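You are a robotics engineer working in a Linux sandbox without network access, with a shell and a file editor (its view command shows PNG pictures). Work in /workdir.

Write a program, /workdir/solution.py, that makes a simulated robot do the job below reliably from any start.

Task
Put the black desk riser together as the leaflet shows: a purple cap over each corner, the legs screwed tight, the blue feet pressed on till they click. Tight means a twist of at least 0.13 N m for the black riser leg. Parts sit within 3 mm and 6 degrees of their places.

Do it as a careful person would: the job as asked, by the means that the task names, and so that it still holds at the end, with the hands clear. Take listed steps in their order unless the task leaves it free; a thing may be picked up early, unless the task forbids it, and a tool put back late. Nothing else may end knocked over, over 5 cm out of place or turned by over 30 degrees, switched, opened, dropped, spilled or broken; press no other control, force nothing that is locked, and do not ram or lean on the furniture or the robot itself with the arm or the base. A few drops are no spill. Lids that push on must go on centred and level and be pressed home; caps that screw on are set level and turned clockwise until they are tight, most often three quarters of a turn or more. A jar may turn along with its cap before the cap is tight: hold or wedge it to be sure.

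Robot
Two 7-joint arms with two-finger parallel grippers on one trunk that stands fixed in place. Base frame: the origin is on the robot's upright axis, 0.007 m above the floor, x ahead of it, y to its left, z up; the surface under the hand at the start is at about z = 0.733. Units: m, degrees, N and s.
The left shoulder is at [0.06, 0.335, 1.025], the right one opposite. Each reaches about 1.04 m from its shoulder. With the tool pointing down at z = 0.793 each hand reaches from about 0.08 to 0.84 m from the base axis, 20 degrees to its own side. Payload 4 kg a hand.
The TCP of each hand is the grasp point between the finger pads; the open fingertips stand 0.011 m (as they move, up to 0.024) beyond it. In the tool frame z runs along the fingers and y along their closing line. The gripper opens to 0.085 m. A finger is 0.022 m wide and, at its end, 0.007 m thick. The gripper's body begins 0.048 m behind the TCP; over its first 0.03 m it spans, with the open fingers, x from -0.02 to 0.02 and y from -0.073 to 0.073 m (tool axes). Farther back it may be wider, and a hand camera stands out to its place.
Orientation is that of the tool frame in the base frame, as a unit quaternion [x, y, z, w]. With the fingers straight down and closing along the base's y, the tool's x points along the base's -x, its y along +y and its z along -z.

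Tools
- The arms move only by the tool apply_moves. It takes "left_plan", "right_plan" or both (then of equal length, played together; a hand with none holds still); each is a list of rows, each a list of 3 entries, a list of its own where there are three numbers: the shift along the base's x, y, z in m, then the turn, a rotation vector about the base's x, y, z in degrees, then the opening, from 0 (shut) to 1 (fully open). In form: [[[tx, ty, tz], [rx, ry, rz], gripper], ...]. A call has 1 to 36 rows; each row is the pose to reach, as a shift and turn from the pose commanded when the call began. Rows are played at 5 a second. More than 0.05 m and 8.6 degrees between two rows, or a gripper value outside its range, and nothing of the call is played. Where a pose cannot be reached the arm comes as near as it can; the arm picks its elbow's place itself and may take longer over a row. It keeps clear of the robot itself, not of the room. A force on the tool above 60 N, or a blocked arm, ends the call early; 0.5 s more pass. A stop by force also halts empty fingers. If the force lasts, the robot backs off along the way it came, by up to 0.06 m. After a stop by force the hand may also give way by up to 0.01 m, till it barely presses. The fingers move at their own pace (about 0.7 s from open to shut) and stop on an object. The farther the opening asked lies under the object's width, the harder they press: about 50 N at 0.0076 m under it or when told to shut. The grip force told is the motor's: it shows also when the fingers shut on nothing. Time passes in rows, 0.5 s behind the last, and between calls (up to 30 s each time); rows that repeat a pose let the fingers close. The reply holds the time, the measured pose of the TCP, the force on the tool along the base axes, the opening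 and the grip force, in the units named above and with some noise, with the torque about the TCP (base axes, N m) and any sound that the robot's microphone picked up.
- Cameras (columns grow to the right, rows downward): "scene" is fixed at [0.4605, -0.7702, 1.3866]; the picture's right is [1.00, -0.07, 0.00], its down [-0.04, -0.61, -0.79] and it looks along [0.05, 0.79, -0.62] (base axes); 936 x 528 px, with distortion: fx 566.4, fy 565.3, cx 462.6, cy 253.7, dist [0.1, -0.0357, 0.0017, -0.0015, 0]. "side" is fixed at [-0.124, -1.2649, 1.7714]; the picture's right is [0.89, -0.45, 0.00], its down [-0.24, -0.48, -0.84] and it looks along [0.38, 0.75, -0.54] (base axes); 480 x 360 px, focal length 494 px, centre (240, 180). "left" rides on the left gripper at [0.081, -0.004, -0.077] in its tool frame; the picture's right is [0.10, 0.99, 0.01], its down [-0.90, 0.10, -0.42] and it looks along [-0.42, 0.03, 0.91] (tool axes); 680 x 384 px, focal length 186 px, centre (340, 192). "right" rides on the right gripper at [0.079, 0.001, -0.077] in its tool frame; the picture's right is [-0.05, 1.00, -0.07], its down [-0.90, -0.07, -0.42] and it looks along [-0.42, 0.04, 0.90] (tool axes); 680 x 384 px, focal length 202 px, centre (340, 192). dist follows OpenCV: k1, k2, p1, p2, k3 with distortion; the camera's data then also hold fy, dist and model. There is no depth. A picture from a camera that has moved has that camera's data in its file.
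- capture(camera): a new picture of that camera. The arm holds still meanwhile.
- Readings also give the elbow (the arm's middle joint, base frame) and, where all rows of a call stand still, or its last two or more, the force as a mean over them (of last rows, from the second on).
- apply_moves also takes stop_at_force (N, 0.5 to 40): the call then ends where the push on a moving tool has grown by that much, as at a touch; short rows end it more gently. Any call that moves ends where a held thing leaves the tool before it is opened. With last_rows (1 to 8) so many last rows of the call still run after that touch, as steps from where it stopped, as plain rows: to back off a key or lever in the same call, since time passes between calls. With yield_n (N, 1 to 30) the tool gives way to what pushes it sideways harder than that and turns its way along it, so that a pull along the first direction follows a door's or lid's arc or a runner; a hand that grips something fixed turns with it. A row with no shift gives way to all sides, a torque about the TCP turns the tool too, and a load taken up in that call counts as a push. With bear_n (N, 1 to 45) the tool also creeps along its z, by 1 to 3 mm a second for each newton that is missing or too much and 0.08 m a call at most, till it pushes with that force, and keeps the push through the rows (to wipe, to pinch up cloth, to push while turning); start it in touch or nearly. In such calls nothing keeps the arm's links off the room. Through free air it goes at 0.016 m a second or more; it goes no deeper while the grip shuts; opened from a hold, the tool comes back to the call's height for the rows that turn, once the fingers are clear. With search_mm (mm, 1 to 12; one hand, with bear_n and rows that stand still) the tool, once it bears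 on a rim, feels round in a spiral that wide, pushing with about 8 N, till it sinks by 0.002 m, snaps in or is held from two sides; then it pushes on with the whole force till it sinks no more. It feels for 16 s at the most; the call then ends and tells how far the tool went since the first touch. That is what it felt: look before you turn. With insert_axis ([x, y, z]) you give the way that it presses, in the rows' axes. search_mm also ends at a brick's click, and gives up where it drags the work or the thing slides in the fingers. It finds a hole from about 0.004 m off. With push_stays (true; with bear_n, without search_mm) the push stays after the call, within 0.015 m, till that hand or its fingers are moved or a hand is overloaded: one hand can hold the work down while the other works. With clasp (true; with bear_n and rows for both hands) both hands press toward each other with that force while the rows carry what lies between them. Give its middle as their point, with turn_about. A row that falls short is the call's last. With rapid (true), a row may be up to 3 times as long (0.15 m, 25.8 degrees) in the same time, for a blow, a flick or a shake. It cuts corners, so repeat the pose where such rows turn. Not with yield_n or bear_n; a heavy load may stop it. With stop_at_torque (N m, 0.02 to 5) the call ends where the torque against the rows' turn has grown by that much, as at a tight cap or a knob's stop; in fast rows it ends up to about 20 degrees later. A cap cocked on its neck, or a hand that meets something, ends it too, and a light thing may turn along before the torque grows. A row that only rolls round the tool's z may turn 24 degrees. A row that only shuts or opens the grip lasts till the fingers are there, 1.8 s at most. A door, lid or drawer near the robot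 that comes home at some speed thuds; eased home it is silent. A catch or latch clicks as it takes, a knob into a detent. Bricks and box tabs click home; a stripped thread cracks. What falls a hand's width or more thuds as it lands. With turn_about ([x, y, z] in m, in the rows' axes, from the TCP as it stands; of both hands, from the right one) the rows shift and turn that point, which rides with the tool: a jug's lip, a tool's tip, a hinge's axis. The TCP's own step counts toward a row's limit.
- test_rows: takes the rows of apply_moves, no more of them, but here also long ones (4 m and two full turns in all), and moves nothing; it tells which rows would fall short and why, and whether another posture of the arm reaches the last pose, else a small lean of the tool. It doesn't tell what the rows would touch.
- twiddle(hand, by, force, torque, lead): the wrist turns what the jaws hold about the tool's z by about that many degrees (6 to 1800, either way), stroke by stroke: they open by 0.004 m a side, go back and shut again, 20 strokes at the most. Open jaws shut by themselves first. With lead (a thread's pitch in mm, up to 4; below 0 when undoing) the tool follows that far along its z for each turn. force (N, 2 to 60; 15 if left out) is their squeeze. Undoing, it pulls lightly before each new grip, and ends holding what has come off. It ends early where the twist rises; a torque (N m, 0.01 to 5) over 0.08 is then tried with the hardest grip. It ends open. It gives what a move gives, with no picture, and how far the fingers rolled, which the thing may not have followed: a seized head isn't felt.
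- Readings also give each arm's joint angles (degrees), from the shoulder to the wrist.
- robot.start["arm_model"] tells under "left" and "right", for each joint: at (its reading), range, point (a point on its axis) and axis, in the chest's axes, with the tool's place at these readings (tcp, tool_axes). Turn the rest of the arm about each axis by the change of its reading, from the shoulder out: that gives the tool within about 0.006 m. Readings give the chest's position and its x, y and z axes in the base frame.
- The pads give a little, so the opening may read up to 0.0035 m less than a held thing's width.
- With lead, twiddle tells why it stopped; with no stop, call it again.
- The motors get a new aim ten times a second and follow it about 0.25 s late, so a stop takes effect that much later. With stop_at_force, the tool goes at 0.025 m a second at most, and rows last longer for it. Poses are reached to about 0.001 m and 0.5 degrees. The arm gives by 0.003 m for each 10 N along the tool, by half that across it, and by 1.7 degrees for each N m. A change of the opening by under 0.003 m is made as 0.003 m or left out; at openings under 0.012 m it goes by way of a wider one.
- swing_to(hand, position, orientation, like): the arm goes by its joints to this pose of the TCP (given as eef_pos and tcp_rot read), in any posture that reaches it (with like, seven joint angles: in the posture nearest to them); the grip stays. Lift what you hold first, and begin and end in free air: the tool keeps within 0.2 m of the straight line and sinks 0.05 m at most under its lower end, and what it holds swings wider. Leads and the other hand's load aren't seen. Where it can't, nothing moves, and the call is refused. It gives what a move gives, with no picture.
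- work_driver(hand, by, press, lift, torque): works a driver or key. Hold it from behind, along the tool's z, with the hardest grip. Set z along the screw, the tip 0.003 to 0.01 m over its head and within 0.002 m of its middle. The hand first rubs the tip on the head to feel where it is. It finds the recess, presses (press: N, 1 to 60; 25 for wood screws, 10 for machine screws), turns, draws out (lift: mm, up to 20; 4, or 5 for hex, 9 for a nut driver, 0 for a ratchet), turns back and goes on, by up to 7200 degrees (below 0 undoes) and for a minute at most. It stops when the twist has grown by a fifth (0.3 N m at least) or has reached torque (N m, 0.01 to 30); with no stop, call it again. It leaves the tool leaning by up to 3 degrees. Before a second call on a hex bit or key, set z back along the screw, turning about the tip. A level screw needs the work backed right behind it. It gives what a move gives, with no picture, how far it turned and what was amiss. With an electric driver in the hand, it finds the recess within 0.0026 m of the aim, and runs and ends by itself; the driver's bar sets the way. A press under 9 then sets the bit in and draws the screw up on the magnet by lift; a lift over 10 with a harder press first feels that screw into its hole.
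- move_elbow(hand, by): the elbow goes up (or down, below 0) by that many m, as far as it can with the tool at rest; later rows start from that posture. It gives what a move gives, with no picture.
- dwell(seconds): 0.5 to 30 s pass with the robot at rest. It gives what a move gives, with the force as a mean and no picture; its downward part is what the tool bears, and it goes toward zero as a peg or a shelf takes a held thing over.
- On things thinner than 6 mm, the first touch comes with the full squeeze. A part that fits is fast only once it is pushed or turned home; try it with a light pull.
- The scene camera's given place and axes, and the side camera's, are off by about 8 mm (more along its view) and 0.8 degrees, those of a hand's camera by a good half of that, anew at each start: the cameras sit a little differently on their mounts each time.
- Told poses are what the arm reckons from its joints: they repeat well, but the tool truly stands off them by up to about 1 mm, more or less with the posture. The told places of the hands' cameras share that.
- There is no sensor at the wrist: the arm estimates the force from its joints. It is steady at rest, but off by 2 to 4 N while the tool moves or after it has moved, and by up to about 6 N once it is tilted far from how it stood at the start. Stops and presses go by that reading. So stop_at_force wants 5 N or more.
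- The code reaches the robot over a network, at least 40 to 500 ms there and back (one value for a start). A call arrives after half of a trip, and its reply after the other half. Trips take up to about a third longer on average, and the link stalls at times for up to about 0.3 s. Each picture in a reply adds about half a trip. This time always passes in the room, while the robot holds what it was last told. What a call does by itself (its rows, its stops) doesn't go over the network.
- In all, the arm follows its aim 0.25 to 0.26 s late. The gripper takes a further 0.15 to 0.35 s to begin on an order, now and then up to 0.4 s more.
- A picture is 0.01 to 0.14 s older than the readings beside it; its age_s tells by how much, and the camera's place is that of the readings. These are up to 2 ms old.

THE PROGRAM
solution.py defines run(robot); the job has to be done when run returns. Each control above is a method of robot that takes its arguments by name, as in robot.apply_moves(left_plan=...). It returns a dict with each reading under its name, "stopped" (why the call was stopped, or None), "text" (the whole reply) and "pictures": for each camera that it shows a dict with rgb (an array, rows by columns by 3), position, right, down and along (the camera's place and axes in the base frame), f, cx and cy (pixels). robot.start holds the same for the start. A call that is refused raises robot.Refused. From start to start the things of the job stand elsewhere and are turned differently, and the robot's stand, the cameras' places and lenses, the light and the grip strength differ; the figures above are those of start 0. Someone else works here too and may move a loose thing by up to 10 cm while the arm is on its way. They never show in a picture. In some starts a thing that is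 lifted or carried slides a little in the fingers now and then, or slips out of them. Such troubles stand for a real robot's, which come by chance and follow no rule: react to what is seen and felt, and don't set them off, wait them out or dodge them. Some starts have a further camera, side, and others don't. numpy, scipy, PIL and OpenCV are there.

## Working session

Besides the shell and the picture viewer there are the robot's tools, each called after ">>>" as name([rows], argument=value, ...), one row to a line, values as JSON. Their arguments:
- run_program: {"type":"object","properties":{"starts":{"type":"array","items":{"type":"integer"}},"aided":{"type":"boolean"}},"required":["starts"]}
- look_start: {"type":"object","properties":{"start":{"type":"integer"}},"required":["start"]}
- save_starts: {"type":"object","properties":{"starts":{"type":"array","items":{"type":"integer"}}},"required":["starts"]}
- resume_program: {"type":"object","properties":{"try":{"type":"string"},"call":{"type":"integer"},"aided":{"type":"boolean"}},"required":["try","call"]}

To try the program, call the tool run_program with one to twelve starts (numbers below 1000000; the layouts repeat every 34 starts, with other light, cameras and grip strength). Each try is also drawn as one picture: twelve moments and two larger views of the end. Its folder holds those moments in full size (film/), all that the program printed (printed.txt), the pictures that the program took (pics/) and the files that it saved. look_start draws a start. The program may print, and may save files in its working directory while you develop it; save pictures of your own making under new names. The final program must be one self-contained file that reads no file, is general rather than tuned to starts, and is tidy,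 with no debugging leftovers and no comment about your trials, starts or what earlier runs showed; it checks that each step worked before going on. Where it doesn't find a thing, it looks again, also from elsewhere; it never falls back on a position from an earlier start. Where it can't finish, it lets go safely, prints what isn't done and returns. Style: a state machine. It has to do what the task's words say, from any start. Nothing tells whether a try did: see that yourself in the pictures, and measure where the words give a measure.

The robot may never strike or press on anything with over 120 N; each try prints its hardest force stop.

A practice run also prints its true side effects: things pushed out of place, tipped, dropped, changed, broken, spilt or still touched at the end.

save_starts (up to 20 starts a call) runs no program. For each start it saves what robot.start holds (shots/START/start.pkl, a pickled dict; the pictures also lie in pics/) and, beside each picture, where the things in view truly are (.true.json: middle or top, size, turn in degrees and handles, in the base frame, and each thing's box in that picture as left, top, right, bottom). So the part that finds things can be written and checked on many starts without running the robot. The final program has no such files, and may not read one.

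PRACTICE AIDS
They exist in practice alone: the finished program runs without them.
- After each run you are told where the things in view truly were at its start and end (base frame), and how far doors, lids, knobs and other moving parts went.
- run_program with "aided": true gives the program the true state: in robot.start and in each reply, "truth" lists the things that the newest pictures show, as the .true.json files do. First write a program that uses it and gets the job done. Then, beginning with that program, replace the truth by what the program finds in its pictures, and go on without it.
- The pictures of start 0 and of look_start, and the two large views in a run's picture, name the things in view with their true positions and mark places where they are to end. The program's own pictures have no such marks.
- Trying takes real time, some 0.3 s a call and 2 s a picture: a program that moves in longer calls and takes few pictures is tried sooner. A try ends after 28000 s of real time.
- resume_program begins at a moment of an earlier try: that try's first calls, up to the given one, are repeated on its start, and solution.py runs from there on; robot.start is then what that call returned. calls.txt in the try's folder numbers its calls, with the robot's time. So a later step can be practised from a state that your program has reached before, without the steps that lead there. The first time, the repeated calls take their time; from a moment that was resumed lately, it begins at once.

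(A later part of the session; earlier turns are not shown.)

```bash
cd /workdir && cat src/d_arm.py src/e_world.py
```

```text
# ---------------------------------------------------------------------------------------- arms

UPPER_ARM, FOREARM, HAND_LENGTH = 0.4207, 0.3144, 0.3095
ARM_GIVE = 1 / 880  # m per N of upward push, for each m between shoulder and hand
FULL_OPENING = 0.085
JAW_PLAY = 0.014  # how much wider than a part the fingers open round it
FLIP = pose(turn=(180, 0, 0))


class Trouble(Exception):
    """A step did not go as planned."""


def tool_pose(place, yaw=0.0, lean=0.0):
    """The tool pointing down with its camera toward yaw; with lean, the fingers point there too."""
    return pose(place, (0, 0, yaw)) @ pose(turn=(0, -lean, 0)) @ FLIP


def steps_between(start, goal, step):
    """Evenly spaced poses on the straight way to a goal, each within one row of the last."""
    change = np.r_[goal[:3, 3] - start[:3, 3], turn_between(start, goal)]
    count = min(30, int(max(norm(change[:3]) / step, norm(change[3:]) / 8)) + 1)
    return [nudged(start, change * (index + 1) / count) for index in range(count)]


class Arm:
    """One arm with its gripper and camera."""

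    def __init__(self, robot, name):
        start = robot.start
        self.robot, self.name, self.reply = robot, name, start
        self.shoulder = (np.array(start["chest position"])
                         + np.array(start["arm_model"][name]["point"][1]) @ start["chest axes"])
        self.side = np.sign(self.shoulder[1])
        self.home = tool_pose((0.25, 0.37 * self.side, 1.1))
        self.aim = self.pose
        self.opening = FULL_OPENING
        self.squeeze = 0.0028  # how far under a leg's width the fingers shut to turn it
        self.clicked = False
        self.mount = Mount(inv(self.pose) @ camera_pose(start["pictures"][name]))

    def read(self, what):
        return np.array(self.reply[f"{self.name}_{what}"])

    @property
    def pose(self):
        return pose(self.read("eef_pos"), Rotation.from_quat(self.read("tcp_rot")).as_matrix())

    @property
    def at_home(self):
        return apart(self.pose, self.home) < 0.02

    @property
    def give(self):
        """How far the hand lags behind its aim for each newton that it pushes down."""
        return ARM_GIVE * norm((self.pose[:3, 3] - self.shoulder)[:2])

    def look(self):
        picture = self.robot.capture(camera=self.name)["pictures"][self.name]
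        return View(picture, self.mount, self.read("width"))

    def to_wrist(self, tool):
        return tool[..., :3, 3] - HAND_LENGTH * tool[..., :3, 2] - self.shoulder

    def posture(self, tool):
        """With the elbow up: the shoulder-to-wrist span and the wrist's three joint angles."""
        reach, ahead = self.to_wrist(tool), tool[..., :3, 2]
        span = norm(reach, axis=-1)
        length = np.clip(span, 0.15, UPPER_ARM + FOREARM - 0.002)[..., None]
        hinge = unit(np.cross(UP, reach))
        along = (FOREARM ** 2 - UPPER_ARM ** 2 + length ** 2) / (2 * length)
        forearm = unit(along * unit(reach)
                       - np.sqrt(FOREARM ** 2 - along ** 2) * np.cross(unit(reach), hinge))
        bend_axis = unit(np.cross(forearm, ahead))

        def angle(first, second, axis):
            return np.degrees(np.arctan2(np.sum(np.cross(first, second) * axis, -1),
                                         np.sum(first * second, -1)))

        return (span, angle(hinge, bend_axis, forearm), angle(forearm, ahead, bend_axis),
                angle(-tool[..., :3, 1], bend_axis, ahead))

    def strain(self, tool):
        """A cost that grows toward the arm's limits and is infinite beyond them."""
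        span, swivel, bend, roll = self.posture(tool)
        load = np.stack([(span - 0.685) / 0.037, (0.31 - span) / 0.04, (np.abs(swivel) - 60) / 45,
                         (30 - bend) / 16, (bend - 100) / 13, (np.abs(roll) - 80) / 85])
        return np.where(load.max(0) > 1, np.inf, np.sum(np.maximum(load, 0) ** 2, 0))

    def within_reach(self, tool):
        """The pose itself, or the same with the wrist leaning in or out as far as it must."""
        if np.isfinite(self.strain(tool)):
            return tool
        leans = np.arange(-60, 61, 1.5)
        turns = np.outer(leans, unit(np.cross(UP, tool[:3, 3] - self.shoulder)))
        tools = np.tile(tool, (len(leans), 1, 1))
        tools[:, :3, :3] = Rotation.from_rotvec(turns, degrees=True).as_matrix() @ tool[:3, :3]
        return tools[np.argmin(np.abs(leans) + 100 * np.isinf(self.strain(tools)))]

    def winding(self, tool):
        """A pose as place, swing from straight down and yaw, wound as the wrist joint allows."""
        swing = swing_between(-UP, tool[:3, 2])
        yaw = heading((pose(turn=-swing) @ tool)[:3, 0])
        wound = heading(self.to_wrist(tool)) + self.posture(tool)[3]
        return np.r_[tool[:3, 3], swing, wound + wrap(yaw - wound)]

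    def route(self, start, goal):
        """Closely spaced poses from one pose to another."""
        first, last = self.winding(start), self.winding(goal)
        count = int(max(norm((last - first)[:3]) / 0.008, norm((last - first)[3:]) / 2)) + 1
        return [self.within_reach(pose(state[:3], state[3:6]) @ tool_pose((0, 0, 0), state[6]))
                for state in np.linspace(first, last, count + 1)]

    def play(self, path, **options):
        """Plays poses as the rows of one call. Returns whether something stopped it."""
        rows = [[(tool[:3, 3] - self.aim[:3, 3]).tolist(), turn_between(self.aim, tool).tolist(),
                 float(np.clip(self.opening / FULL_OPENING, 0, 1))] for tool in path]
        self.reply = self.robot.apply_moves(**{self.name + "_plan": rows}, **options)
        stopped = bool(self.reply["stopped"])
        self.aim = self.pose if stopped or "out of reach" in self.reply["text"] else path[-1]
        self.clicked |= bool(re.search("heard:.*(snap|click)", self.reply["text"]))
        return stopped

    def right_elbow(self):
        """Raises the elbow if it has swung to the side, as it does when the hand turns."""
        across = self.side * unit(np.cross(UP, self.to_wrist(self.pose)))
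        outward = (self.read("elbow") - self.shoulder) @ across
        if not -0.13 < outward < 0.06 or abs(self.read("joint angles")[2]) > 24:
            self.reply = self.robot.move_elbow(hand=self.name, by=0.3)
            self.aim = self.pose

    def follow(self, *routes):
        """Goes along some routes through free air, pausing at the end of each."""
        rows = [self.aim]
        for route in routes:
            for tool, after in itertools.pairwise(route):
                if apart(rows[-1], after) > 0.04 or norm(turn_between(rows[-1], after)) > 8:
                    rows += steps_between(rows[-1], tool, 0.04)
            rows += steps_between(rows[-1], route[-1], 0.04) + route[-1:] * (len(route) > 2)
        batch = []
        for left, tool in zip(range(len(rows) - 2, -1, -1), rows[1:]):
            batch.append(tool)
            if left == 0 or len(batch) == 12 or norm(turn_between(self.aim, tool)) > 45:
                if self.play(batch):
                    raise Trouble(f"the {self.name} arm was {self.reply['stopped']}")
                self.right_elbow()
                batch = []
        if apart(self.pose, rows[-1]) > 0.015:
            raise Trouble(f"the {self.name} arm did not get where it should")

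    def slide(self, goal, step=0.02, rest=0, **options):
        """Goes straight to a pose nearby. Returns whether something stopped it."""
        return self.play(steps_between(self.aim, goal, step) + [goal] * rest, **options)

    def shift(self, way, **options):
        return self.slide(pose(way) @ self.aim, **options)

    def settle(self, goal):
        """Brings the measured pose, not just the commanded one, to a goal in free air."""
        for _ in range(3):
            if apart(self.pose, goal) < 0.0003 and norm(turn_between(self.pose, goal)) < 0.25:
                break
            self.slide(goal @ inv(self.pose) @ self.aim, step=0.01, rest=1)

    def feel_round(self):
        """Rubs what the hand holds in a small spiral until it sinks."""
        self.play([self.aim], bear_n=9, search_mm=4, insert_axis=[0, 0, -1])
        self.aim = self.pose

    def push_down(self, force):
        """Pushes harder by about a force. Returns whether the arm gave up."""
        return self.shift(force * self.give * self.pushing_way(), step=0.003, rest=1)

    def bear_down(self, force):
        """Pushes with a force that takes more lag than plain rows allow."""
        self.play([self.aim] * 10, bear_n=force, insert_axis=self.pushing_way().tolist())
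        self.aim = self.pose

    def pushing_way(self):
        """Where to aim so that a leaning hand pushes straight down and not also ahead."""
        return unit(-UP - 0.22 * self.pose[:3, 2] * (1, 1, 0))

    def relax(self):
        """Stops pushing down."""
        self.shift((self.pose[2, 3] - self.aim[2, 3]) * UP)

    def grip(self, opening):
        self.opening = opening
        self.play([self.aim])

    def withdraw(self):
        """Lets go of whatever the fingers grip and lifts the hand off it."""
        if not self.at_home:
            self.slide(self.pose)
            if self.opening < self.read("width") - MM or self.read("grip_force") > 5:
                self.grip(self.read("width") + JAW_PLAY)
            self.shift(0.055 * UP)

    def swing_home(self):
        """Goes home by the joints, which also unwinds the wrist and rights the elbow."""
        self.reply = self.robot.swing_to(
            hand=self.name, position=self.home[:3, 3].tolist(),
            orientation=Rotation.from_matrix(self.home[:3, :3]).as_quat().tolist(),
            like=[0, -15, 0, 105, 0, 90, 0])
        self.aim = self.home


# --------------------------------------------------------------------------------- the workplace

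LEAFLET_WIDTH, LEAFLET_HEIGHT, LEAFLET_LEAN = 0.42, 0.305, 30
LOW, TALL = [0.018], [0.025, 0.05, 0.075, 0.1]  # heights over the table that a part fills


@dataclass(eq=False)
class Part:
    """A loose part."""
    kind: str
    pose: np.ndarray
    quality: float = 1.0
    sightings: int = 0  # how often in a row a close look has found it at this pose
    failures: int = 0
    blocked: list = field(default_factory=list)


def lies(frame):
    return 45 < tilt(frame) < 135


def peaks(score, grid, least, spacing, count):
    """The places in a grid where a score is highest, some way apart."""
    score, found = score.copy(), []
    while len(found) < count and score.max() > least:
        found.append(grid[np.unravel_index(score.argmax(), score.shape)])
        score[norm(grid - found[-1], axis=-1) < spacing] = 0
    return found


class World:
    """What is known of the top, the parts and the leaflet."""

    def __init__(self, top, size):
        self.top, self.size = top, size
        self.table = top[2, 3] - TOP_THICKNESS * size
        self.shapes = {kind: scaled(shape, size) for kind, shape in SHAPES.items()}
        self.mounted = [[] for _ in STUDS]
        self.loose = []
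        self.leaflet = None

    def seat(self, corner, kind, top=None):
        """The pose of a part that is mounted at a corner."""
        place = np.r_[STUDS[corner], SEAT[kind]] * self.size
        return (self.top if top is None else top) @ pose(place, (0, 0, 90 * corner))

    def riser_shape(self):
        """The top with all that is mounted on it, in its own axes."""
        shape = scaled(TOP_SHAPE, self.size)
        for kind in (CAP, LEG, FOOT):
            for corner, kinds in enumerate(self.mounted):
                if kind in kinds:
                    shape += placed(self.shapes[kind], self.seat(corner, kind, pose()))
        return shape

    def track_top(self, view, cover):
        """Follows the top, which may have been pushed or turned, if enough of it is in view."""
        shape, old = self.riser_shape(), self.top
        hidden = view.blind | view.paint(cover, 2)

        def in_view(top):
            return len(view.outline(shape, top, view.camera, hidden)[0])

        def fit(guess, shift, turn, reaches):
            return fit_pose([view], shape, guess, [shift, shift, 0.0003, 0, 0, turn], reaches,
                            covers=lambda _: cover)

        def guesses():
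            pivot = min((self.seat(corner, CAP) for corner in range(len(STUDS))),
                        key=lambda seat: apart(seat, view.tool))
            for angle in (0, -4, 4, -9, 9, -15, 15):
                yield pivot @ spin(angle) @ inv(pivot) @ old
            spotted = spot_top(view)
            spotted[2, 3] = old[2, 3]
            yield spotted @ spin(180 * (spotted[:3, 0] @ old[:3, 0] < 0))

        if in_view(old) < 150:
            return
        top, share = fit(old, 0.004, 2, FINE)
        for guess in guesses():
            if share > 0.68:
                break
            other, other_share = fit(guess, 0.02, 6, [24, 16, 12, 8, 5, *FINE])
            if other_share > max(share + 0.05, 0.6) and in_view(other) > 200:
                top, share = other, other_share
        if share < 0.52:
            raise Trouble("the top is not where it was")
        top[2, 3] = (top[2, 3] + old[2, 3]) / 2
        self.top = top

    def middle(self, kind, frame):
        """The middle of a part's bulk."""
        inside = (4.8, 4.8, 0) if kind == CAP else (0, 0, HEIGHT[kind] / 2)
        return (frame @ pose(np.array(inside) * self.size))[:3, 3]

    def sunk(self, leg):
        """How far a lying leg's middle is too low for the top or the table under it."""
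        middle = self.middle(LEG, leg)
        over_top = np.all(np.abs((inv(self.top) @ pose(middle))[:2, 3]) / self.size < TOP_HALF)
        ground = self.top[2, 3] if over_top else self.table
        return max(0, ground + RADIUS[LEG] * self.size - middle[2])

    def find_leaflet(self, views):
        """Finds the leaning sheet behind the top as the plane on which the pictures agree."""
        step = 0.006
        x, z = np.meshgrid(np.arange(-0.4, 0.4, step), np.arange(0.03, 0.25, step))
        sheet, options = np.stack([x, 0 * x, z], -1), []
        foot_of_top = self.top @ rise(-TOP_THICKNESS * self.size)
        soft = [cv2.GaussianBlur(view.brightness, (0, 0), 1.5) for view in views]
        for angle, gap in itertools.product(range(-36, 37, 3), np.arange(0.11, 0.31, 0.007)):
            frame = foot_of_top @ spin(angle) @ pose((0, gap, 0), (-LEAFLET_LEAN, 0, 0))
            prints = []
            for view, image in zip(views, soft):
                pixels = view.project(sheet, inv(frame) @ view.camera)
                patch = sample(image, pixels)
                detail = np.clip(patch - cv2.blur(patch, (7, 7)), -0.15, 0.15)
                prints.append(detail * view.shows(pixels))
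            accord = (np.sum(prints, 0) ** 2 - np.sum(np.square(prints), 0)).sum(0)
            total = np.convolve(accord, np.hanning(LEAFLET_WIDTH // step) ** 0.2, "same")
            options.append((total.max(), frame @ pose((x[0, total.argmax()], 0, 0))))
        self.leaflet = max(options, key=lambda option: option[0])[1]

    def leaflet_points(self, step):
        x, z = np.meshgrid(np.linspace(-0.52, 0.52, int(LEAFLET_WIDTH / step) + 2) * LEAFLET_WIDTH,
                           np.linspace(0, LEAFLET_HEIGHT, int(LEAFLET_HEIGHT / step) + 2))
        return carry(self.leaflet, np.c_[x.ravel(), 0 * x.ravel(), z.ravel()])

    def standing_legs(self):
        legs = [part.pose for part in self.loose if part.kind == LEG and not lies(part.pose)]
        return legs + [self.seat(c, LEG) for c, kinds in enumerate(self.mounted) if LEG in kinds]

    def leg_shapes(self, legs):
        return [layer for leg in legs for layer in placed(self.shapes[LEG], leg)]

    def votes(self, views, kind, grid, heights):
        """How well the pictures agree that a kind's colour fills the space over each place."""
        total = count = 0
        for view in views:
            colour, hidden = view.colour[kind], view.blind
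            if kind == LEG:
                slab = view.paint(placed(scaled(TOP_SHAPE, self.size), self.top), 1)
                colour = np.where(slab, view.colour[STREAK], colour)
                hidden = hidden | view.paint(self.leg_shapes(self.standing_legs()), 1)
            for height in heights:
                pixels = view.project(grid + height * UP)
                seen = view.shows(pixels, hidden)
                total, count = total + sample(colour, pixels) * seen, count + seen
        return np.float32(total / np.maximum(count, 2 * len(heights)))

    def find_parts(self, views, kind, heights):
        """The loose parts of a kind that fill some heights over the table, the clearest first."""
        grid = floor_grid(0.004, self.table)
        score = self.votes(views, kind, grid, heights)
        score = (cv2.GaussianBlur(score, (0, 0), 3 if kind == CAP else 1.5)
                 - cv2.GaussianBlur(score, (0, 0), 15 if kind == CAP else 7))
        if kind == LEG and heights == LOW:
            bars = [cv2.line(np.zeros((25, 25)), *np.int32(np.rint([12 + end, 12 - end])), 1)
                    for end in circle(12, 36)[:18]]
            score = np.max([cv2.filter2D(score, -1, bar / bar.sum()) for bar in bars], axis=0)
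        along, behind, _ = np.moveaxis(carry(inv(self.leaflet), grid), -1, 0)
        score[(behind > 0.02) & (np.abs(along) < LEAFLET_WIDTH / 2 - 0.02)] = 0
        for corner, kinds in enumerate(self.mounted):
            if kind in kinds:
                offset = grid - self.middle(kind, self.seat(corner, kind))
                score[norm(offset[..., :2], axis=-1) < (0.04 if kind == CAP else 0.02)] = 0
        places = peaks(score, grid, 0.2, 0.045 if kind == CAP else 0.022, 12)
        found = [self.recognise(views, kind, place + np.mean(heights) * UP) for place in places]
        parts = []
        for part in sorted(found, key=lambda part: -part.quality):
            middle = self.middle(kind, part.pose)
            if all(norm((middle - self.middle(kind, other.pose))[:2]) > 0.016 for other in parts):
                parts.append(part)
        return parts

    def postures(self, kind, middle):
        """The ways in which a part may rest with its middle at a place."""
        lying = [spin(yaw) @ pose(turn=(0, -90, 0)) for yaw in range(0, 180, 15)]
        turns = {CAP: [spin(yaw) for yaw in range(0, 360, 30)],
                 LEG: lying if middle[2] < self.table + 0.04 else [pose()],
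                 FOOT: [pose()] + lying[::2]}[kind]
        return [pose(middle - self.middle(kind, turn)) @ turn for turn in turns]

    def shine(self, views, frame):
        """How much brighter a leg's supposed ferrule is along its middle than on its flanks."""
        arc = prism(np.roll(circle(RADIUS[LEG]), 5, axis=0)[:11], 3, 5, 7) * self.size
        gains = []
        for view in views:
            facing = frame @ spin(heading((inv(frame) @ view.camera)[:3, 3]))
            pixels = view.project(carry(facing, arc))
            if view.shows(pixels).all():
                profile = sample(view.brightness, pixels.reshape(3, -1, 2)).mean(0)
                gains.append(profile.max() - profile[[0, -1]].max())
        return np.median(gains or 0.15)

    def refine(self, views, kind, guess, rough=True):
        """The resting part whose pose near a guess suits the pictures best."""
        shape = self.shapes[kind]
        ferrule = scaled(FERRULE_SHAPE, self.size) if kind == LEG and lies(guess) else []
        turn = [8, 8, 8] if kind == CAP or ferrule else [1, 1, 8] if lies(guess) else [0, 0, 0]

        def covers(view):
            camera = view.camera
            return self.leg_shapes(leg for leg in self.standing_legs() if apart(leg, guess) > 0.018
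                                   and (ferrule or apart(leg, camera) < apart(guess, camera)))

        if ferrule:
            guess = rise(self.sunk(guess)) @ guess
        if rough and ferrule:
            spread = [0.01, 0.01, 0, 0, 0, 8]
            guess, _ = fit_pose(views, shape, guess, spread, [10, 8, 5, 4], STREAK, covers)
        elif rough:
            spread = [0.01, 0.01, 0.003, 0, 0, turn[2]]
            guess, _ = fit_pose(views, shape, guess, spread, [10, 8, 5], kind, covers)
            guess, _ = fit_pose(views, shape, guess, [0.004] * 3 + turn, [5, 4, 3], kind, covers)
        found, share = fit_pose(views, ferrule + shape, guess, [0.003] * 3 + turn, FINE,
                                covers=covers)
        inside = np.concatenate([
            view.colour[kind][view.paint(placed(shape, found)) & ~view.blind
                              & ~view.paint(covers(view))] for view in views])
        coloured = inside.sum() / (len(inside) + 2)
        if ferrule:
            share *= np.prod(np.clip([0.6 + 1.3 * self.shine(views, found), coloured / 0.85,
                                      1.1 - self.sunk(found) / 0.03], 0, 1))
        return Part(kind, found, share * min(1, coloured / 0.5))

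    def recognise(self, views, kind, middle):
        """The part that suits the pictures best among all that may rest at a place."""
        views = [view for view in views if view.shows(view.project(middle[None]))[0]]
        views = sorted(views, key=lambda view: norm((view.camera[:3, 3] - middle) * (2, 2, 1)))[:4]
        if len(views) < 2:
            return Part(kind, pose(middle), 0)

        def best(guesses, rough):
            return max((self.refine(views, kind, guess, rough) for guess in guesses),
                       key=lambda part: part.quality)

        part = best(self.postures(kind, middle), True)
        if kind == CAP and 0.35 < part.quality < 0.8:  # it may lean steeply on a peg or an edge
            middle = self.middle(kind, part.pose)
            leans = [pose(middle, (*lean, 0)) @ pose(-middle) for lean in circle(27, 6)]
            part = best([part.pose] + [lean @ posture for lean in leans
                                       for posture in self.postures(kind, middle)], True)
        if kind == LEG and lies(part.pose):  # its long sides also fit its highlight or slide along
            across = unit(np.cross(UP, part.pose[:3, 2]))
            part = best([pose(MM * (aside * across + up * UP)) @ part.pose
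                         for aside in range(-10, 11, 5) for up in (-6, 0, 6)], False)
            part = best([end @ rise(MM * along) for along in range(-25, 26, 5)
                         for end in (part.pose, self.reversed(LEG, part.pose))], False)
        return part

    def fit_held(self, view, kind, expected):
        """A gripped part's pose in the tool frame; it may have slid or swivelled in the pads."""
        shape, pinch = self.shapes[kind], rise(0.015)

        def fit(guess, slide, swivel, reaches):
            def moved(x):
                return pinch @ pose(x[:3], x[3:]) @ inv(pinch) @ guess

            x, share = adjust([view], shape, lambda x, _: (view.tool @ moved(x), view.camera),
                              [slide, 0.0007, slide, 0.5, swivel, 0.5], reaches, kind)
            return moved(x), share - 25 * apart(moved(x) @ grip, expected @ grip)

        grip = inv(expected) @ pinch
        rough, _ = fit(expected, 0.001, 2, [16, 12, 8, 5])
        fits = [fit(expected, 0.0005, 0.5, FINE), fit(rough, 0.0005, 1, FINE)]
        fits += [fit(pose((x, 0, z)) @ expected, 0.0007, 0.5, FINE) for x, z in circle(0.002, 6)]
        best = max(fits, key=lambda fit: fit[1])
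        return best if best[1] > fits[0][1] + 0.05 else fits[0]

    def reversed(self, kind, frame):
        """The pose of a leg or foot that has the same outline with its ends exchanged."""
        length = HEIGHT[kind] + (FERRULE if kind == LEG else -1)
        return frame @ pose((0, 0, length * self.size), (180, 0, 0))

    def hollowness(self, views, frame):
        """How much darker a foot's supposed mouth looks than the foot, or None if it is unseen."""
        mouth = [[carry(frame, prism(circle(9), 0) * self.size)]]
        depths = []
        for view in views:
            disc = view.paint(mouth) & ~view.blind
            if unit(frame[:3, 3] - view.camera[:3, 3]) @ frame[:3, 2] > 0.3 and disc.sum() > 20:
                whole = view.paint(placed(self.shapes[FOOT], frame)) & (view.colour[FOOT] > 0.5)
                depths.append(np.percentile(view.brightness[whole | disc], 80)
                              - np.percentile(view.brightness[disc], 25))
        return np.mean(depths) if depths else None

    def right_way_round(self, views, part):
        """A foot's pose with its mouth where the pictures show it."""
        if part.kind != FOOT:
            return part.pose
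        options = [part.pose, self.reversed(part.kind, part.pose)]
        doubt = 0.8 if lies(part.pose) else 0.3
        evidence = [self.hollowness(views, option) for option in options]
        return options[np.argmax([doubt if e is None else e for e in evidence])]

    def part_points(self, kind):
        """Points all over a part, in its own axes."""
        radius, height = RADIUS[kind], HEIGHT[kind]
        points = prism(circle(radius, 10), *np.linspace(0, height, int(height / 9) + 2))
        if kind == CAP:
            side = np.linspace(-22, 31.6, 7)
            points = np.vstack([points, prism(list(itertools.product(side, side)), PLATE, -SKIRT)])
        return points * self.size

    def obstacles(self, ignored=None):
        """Points on all that the hand must keep off, but for the part at an ignored pose."""
        face = list(itertools.product(np.linspace(-1, 1, 25), np.linspace(-1, 1, 17)))
        top = np.vstack([prism(np.array(face) * TOP_HALF, 0), prism(STUDS, STUD_HEIGHT)])
        things = [(part.kind, part.pose) for part in self.loose]
        things += [(kind, self.seat(c, kind)) for c, kinds in enumerate(self.mounted)
                   for kind in kinds]
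        return np.vstack([carry(self.top, top * self.size), self.leaflet_points(0.02)]
                         + [carry(frame, self.part_points(kind)) for kind, frame in things
                            if ignored is None or apart(frame, ignored) > MM])
```

```bash
cd /workdir && cat src/f_planner.py
```

```text
# ------------------------------------------------------------------------------------- planning

YAWS = np.arange(0, 360, 15)
PITCHES = np.arange(-130, 131, 10)
HOVER = {CAP: 0.035, LEG: 0.055, FOOT: 0.035}
MOST_ROLL = 0.27  # the sine of the closing line's greatest slope round a lying part
CLUTTER = 0.029  # the height of the boards with their pegs, which are not measured
RELAY_COST = 4.0


def hand_boxes(opening, closed):
    """Boxes (least and greatest corner, tool frame) round the hand as it shuts from an opening."""
    tip, inner, outer = fingertip(closed), closed / 2, opening / 2
    fingers = np.array([[(-0.011, inner, tip - 0.012), (0.011, outer + 0.0075, tip)],
                        [(-0.011, inner, tip - 0.04), (0.011, outer + 0.016, tip - 0.012)]])
    body = [[(-0.02, -outer - 0.032, -0.05), (0.02, outer + 0.032, tip - 0.04)],
            [(-0.02, -0.07, -0.085), (0.02, 0.07, -0.048)],
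            [(-0.055, -0.04, -0.125), (0.09, 0.04, -0.074)],
            [(0.04, -0.03, -0.125), (0.102, 0.03, -0.082)],
            [(-0.047, -0.047, -0.17), (0.075, 0.047, -0.125)],
            [(-0.048, -0.055, -0.36), (0.048, 0.055, -0.17)]]
    return np.vstack([fingers, np.sort(fingers * (1, -1, 1), axis=1), body])


def box_corners(boxes):
    return np.array([corner for box in boxes for corner in itertools.product(*box.T)])


def clearance(frames, boxes, points):
    """For each of a stack of frames, the least distance between its boxes and some points."""
    reach = norm(box_corners(boxes), axis=1).max() + 0.03
    low, high = frames[:, :3, 3].min(0) - reach, frames[:, :3, 3].max(0) + reach
    low[2] = carry(frames, box_corners(boxes))[..., 2].min() - 0.03
    local = np.float32(carry(inv(frames), points[np.all((points > low) & (points < high), 1)]))
    gaps = [norm(local - np.clip(local, *box), axis=2).min(1, initial=0.03)
            for box in np.float32(boxes)]
    return np.min(gaps, axis=0)


@dataclass
class Plan:
    """How one arm holds a part, and the corner or resting place on the top where it ends."""
    cost: float
    arm: Arm
    pick: np.ndarray  # the tool's pose in the part's axes
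    place: np.ndarray  # the part's pose at the end, in the top's axes
    corner: int | None


@dataclass
class Stroke:
    """How a hand turns a leg."""
    grasps: np.ndarray  # the tool's poses in the leg's axes, clockwise
    angles: np.ndarray  # how far each of them is from the last
    brace: Plan | None  # how the other hand steadies the riser meanwhile


class Planner:
    """Chooses hands, grasps and paths."""

    def __init__(self, world, arms):
        self.world, self.arms = world, arms
        places = np.vstack([world.obstacles()] + [arm.shoulder for arm in arms])
        self.known_area = Hull(places, places[:, :2])

    def other(self, arm):
        return self.arms[self.arms[0] is arm]

    def width(self, kind):
        return 2 * RADIUS[kind] * self.world.size

    def grasp(self, kind, pitch, yaw, standing=True):
        """The tool's pose in a part's axes, pitched about the closing line.

        The fingers go as deep as the part's plate, or the ground that it lies on, lets them.
        """
        size = self.world.size
        cos, sin = np.abs([np.cos(np.radians(pitch)), np.sin(np.radians(pitch))])
        if standing:
            depth = 0.014 if kind == LEG else 0.006
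            lowest = {CAP: PLATE + 2, LEG: LEG_LENGTH - 31, FOOT: 12}[kind] * size
            height = lowest + depth * cos + 0.011 * sin
        else:
            dip = min(abs(np.sin(np.radians(yaw))), MOST_ROLL) * (RADIUS[kind] * size + JAW_PLAY)
            depth = min(0.008, (RADIUS[kind] * size - 0.002 - 0.011 * cos - dip) / max(sin, 0.6))
            height = {LEG: 90, FOOT: 15}[kind] * size
            height = height if abs(pitch) <= 90 else HEIGHT[kind] * size - height
        return tool_pose((0, 0, height), yaw, pitch) @ rise(depth - fingertip(self.width(kind)))

    def passes_other_hand(self, arm, tools):
        """Whether an arm keeps clear of the hand that waits at home."""
        other = self.other(arm).home[:3, 3]
        wrist = arm.shoulder + arm.to_wrist(tools)
        points = np.linspace(wrist, tools[..., :3, 3], 4)
        return norm((points - other)[..., :2], axis=-1).min(0) > 0.19

    def costs(self, arm, kind, tools, usable=True, ignored=None):
        """The cost of having the hand round a part at each of an array of tool poses."""
        lean = 180 - tilt(tools)
        cost = (lean / 35) ** 2 + (arm.strain(tools) + arm.strain(rise(HOVER[kind]) @ tools)) / 2
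        usable = usable & np.isfinite(cost) & (lean < 62) & self.passes_other_hand(arm, tools)
        if usable.any():
            boxes = hand_boxes(self.width(kind) + JAW_PLAY, self.width(kind))
            body = carry(tools[usable], box_corners(boxes[5:]))
            gap = clearance(tools[usable], boxes, self.world.obstacles(ignored))
            gap = np.minimum(gap, body[..., 2].min(1) - self.world.table - 0.018)
            beyond = self.known_area.distance(body[..., :2]).max(1)
            cost[usable] += (np.where(gap < 0.0015, np.inf, np.maximum(2.5 - gap / 0.005, 0) ** 2)
                             + np.maximum((beyond - 0.07) / 0.025, 0) ** 2)
        return np.where(usable, cost, np.inf)

    def plan(self, part, corners, active):
        """The best next move for a part that is to end at one of some corners, or None."""
        kind, world = part.kind, self.world
        standing = kind == CAP or tilt(part.pose) < 45
        grasps = np.array([[self.grasp(kind, pitch, yaw, standing) for yaw in YAWS]
                           for pitch in PITCHES])

        def options(frame):
            """Costs by arm, pitch and yaw of holding the part at a pose."""
            tools, usable, extra = frame @ grasps, True, 0
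            if kind == CAP:
                usable, extra = np.abs(PITCHES)[:, None] <= 30, (PITCHES[:, None] / 30) ** 2
            elif lies(frame):
                roll = np.abs(tools[..., 2, 1])
                usable, extra = roll < (MOST_ROLL if frame is part.pose else 0.1), 8 * roll
            return np.array([self.costs(arm, kind, tools, usable, part.pose) + extra
                             for arm in self.arms])

        def link(start, end, any_spin):
            """The least cost from one pose to another, with its arm, pitch, yaw and end yaw."""
            total = start[..., :, None] + end[..., None, :]
            if not any_spin:
                total = total + np.where(np.eye(len(YAWS)), 0, np.inf)
            return total.min(), np.unravel_index(total.argmin(), total.shape)

        def plan_for(cost, choice, frame, corner):
            arm, pitch, yaw, end_yaw = choice
            place = inv(world.top) @ frame @ spin(YAWS[end_yaw] - YAWS[yaw])
            return Plan(cost, self.arms[arm], grasps[pitch, yaw], place, corner)

        source = options(part.pose)
        source[int(self.arms[0] is active)] += 0.3
        for closing_line in part.blocked:
            source += 10 * ((part.pose @ grasps)[..., :3, 1] @ closing_line) ** 8
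        seats = {corner: options(world.seat(corner, kind)) for corner in corners}
        for seat in seats.values():  # the awkward corners are served while there is a choice
            seat -= 1.2 * min(seat.min(), 5)
        plans = [plan_for(*link(source, seat, kind != CAP), world.seat(corner, kind), corner)
                 for corner, seat in seats.items()]
        if min(plan.cost for plan in plans) > source.min() + RELAY_COST - 1:
            for frame in self.resting_places(part):
                rest = options(frame)
                for turn in range(0, len(YAWS), 2) if kind == CAP else [0]:
                    turned = np.roll(rest, -turn, axis=2)
                    onward = min(link(turned, seat, kind != CAP)[0] for seat in seats.values())
                    cost, choice = link(source, turned, kind != CAP)
                    risk = RELAY_COST * (2 if kind == LEG or lies(frame) else 1)
                    plans.append(plan_for(cost + onward + risk, choice,
                                          frame @ spin(YAWS[turn]), None))
        best = min(plans, key=lambda plan: plan.cost)
        return best if np.isfinite(best.cost) else None

    def resting_places(self, part):
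        """Free poses on the top where a part can be put down to be gripped anew."""
        world, kind = self.world, part.kind
        others = [other.pose for other in world.loose if other is not part]
        spots = [world.top @ pose(np.array([x, y, 0]) * world.size)
                 for x, y in [(0, -50), (-45, -45), (45, -45), (0, 10)]]
        spots = [spot for spot in spots if all(apart(spot, other) > 0.08 for other in others)]
        places = [spot @ rise(SKIRT * world.size * (kind == CAP)) for spot in spots]
        if kind != CAP and tilt(part.pose) > 45:
            on_side = (pose((0, 0, RADIUS[kind] * world.size), (0, -90, 0))
                       @ rise(-HEIGHT[kind] / 2 * world.size))
            places += [spot @ spin(yaw) @ on_side for spot in spots[-1:] for yaw in YAWS[::2]]
        return places

    def rest(self, part, arm, held):
        """The plan that stands a part which is already in the hand on the top."""
        frames = np.array([frame @ spin(yaw) for frame in self.resting_places(part)
                           for yaw in YAWS if tilt(frame) < 45])
        costs = self.costs(arm, part.kind, frames @ inv(held))
        if np.isinf(costs.min(initial=np.inf)):
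            return Plan(0, arm, inv(held), inv(self.world.top) @ part.pose, None)
        return Plan(0, arm, inv(held), inv(self.world.top) @ frames[costs.argmin()], None)

    def hold(self, arm, corner, away_from=None):
        """The plan to grip the uppermost part at a corner, leaving room toward another corner."""
        kind = self.world.mounted[corner][-1]
        seat = self.world.seat(corner, kind)
        grasps = np.array([self.grasp(kind, pitch, yaw) for yaw in YAWS
                           for pitch in range(-20, 40 if kind == CAP else 70, 10)])
        tools, usable = seat @ grasps, True
        if away_from is not None:
            toward = unit((self.world.seat(away_from, kind) - seat)[:3, 3])
            usable = (tools[:, :3, 0] @ toward < 0.3) & (tools[:, :3, 2] @ toward > -0.1)
        costs = self.costs(arm, kind, tools, usable, seat)
        return Plan(costs.min(), arm, grasps[costs.argmin()], inv(self.world.top) @ seat, corner)

    def brace(self, arm, corner):
        """The plan by which an arm steadies its end of the riser for work at a corner, or None."""
        work = self.world.seat(corner, CAP)
        seats = enumerate(self.world.seat(other, CAP) for other in range(len(STUDS)))
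        plans = [self.hold(arm, other, corner) for other, seat in seats
                 if apart(seat, work) > 0.2 and (seat - work)[1, 3] * arm.side > 0.1]
        return min((plan for plan in plans if plan.cost < 8), key=lambda plan: plan.cost,
                   default=None)

    def stroke(self, corner):
        """The plan and the stroke that turn a corner's leg fastest."""
        leg, place = self.world.seat(corner, LEG), self.world.seat(corner, LEG, pose())
        yaws, options = np.arange(112, -113, -8), []
        braces = {arm: self.brace(self.other(arm), corner) for arm in self.arms}
        for arm, pitch in itertools.product(self.arms, range(0, 60, 10)):
            outward = heading(leg[:3, 3] - arm.shoulder) - heading(leg[:3, 0])
            grasps = np.array([rise(0.004) @ self.grasp(LEG, pitch, outward + yaw) for yaw in yaws])
            good = ((self.costs(arm, LEG, leg @ grasps, ignored=leg) < 8)
                    & (arm.posture(leg @ grasps)[0] < 0.712))
            for usable, run in itertools.groupby(range(len(yaws)), key=lambda index: good[index]):
                run = list(run)
                if usable and len(run) > 3:
                    cost = (pitch / 3 + arm.strain(leg @ grasps[run[0]]) - len(run)
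                            + 20 * (braces[arm] is None))
                    run = run if pitch else run[::2]
                    options.append((Plan(cost, arm, grasps[run[len(run) // 2]], place, corner),
                                    Stroke(grasps[run], yaws[run] - yaws[run[-1]], braces[arm])))
        if not options:
            raise Trouble("no hand can turn the leg")
        return min(options, key=lambda option: option[0].cost)

    def room(self, arm, tools, load):
        """The least room that the hand and its load (kind, pose in the tool frame) have."""
        tools, points = np.array(tools), self.world.obstacles()
        width = float(arm.read("width"))
        bodies = [(tools, hand_boxes(max(width, arm.opening), min(width, 0.04)))]
        if load:
            corners = self.world.part_points(load[0])
            bodies.append((tools @ load[1], np.array([[corners.min(0), corners.max(0)]])))
        return min(min(clearance(frames, boxes, points).min(),
                       carry(frames, box_corners(boxes))[..., 2].min() - self.world.table - CLUTTER)
                   for frames, boxes in bodies)

    def crossing(self, arm, start, goal, load=None):
        """The lowest level route from over one pose to over another that is clear."""
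        options = []
        for height in max(start[2, 3], goal[2, 3]) + np.arange(0, 0.36, 0.02):
            route = arm.route(*(rise(height - end[2, 3]) @ end for end in (start, goal)))
            options.append((self.room(arm, route, load), route))
            if options[-1][0] > 0.016:
                break
        room, route = max(options, key=lambda option: option[0])
        if room < 0.002:
            raise Trouble("there is no clear way for the hand")
        return route
```

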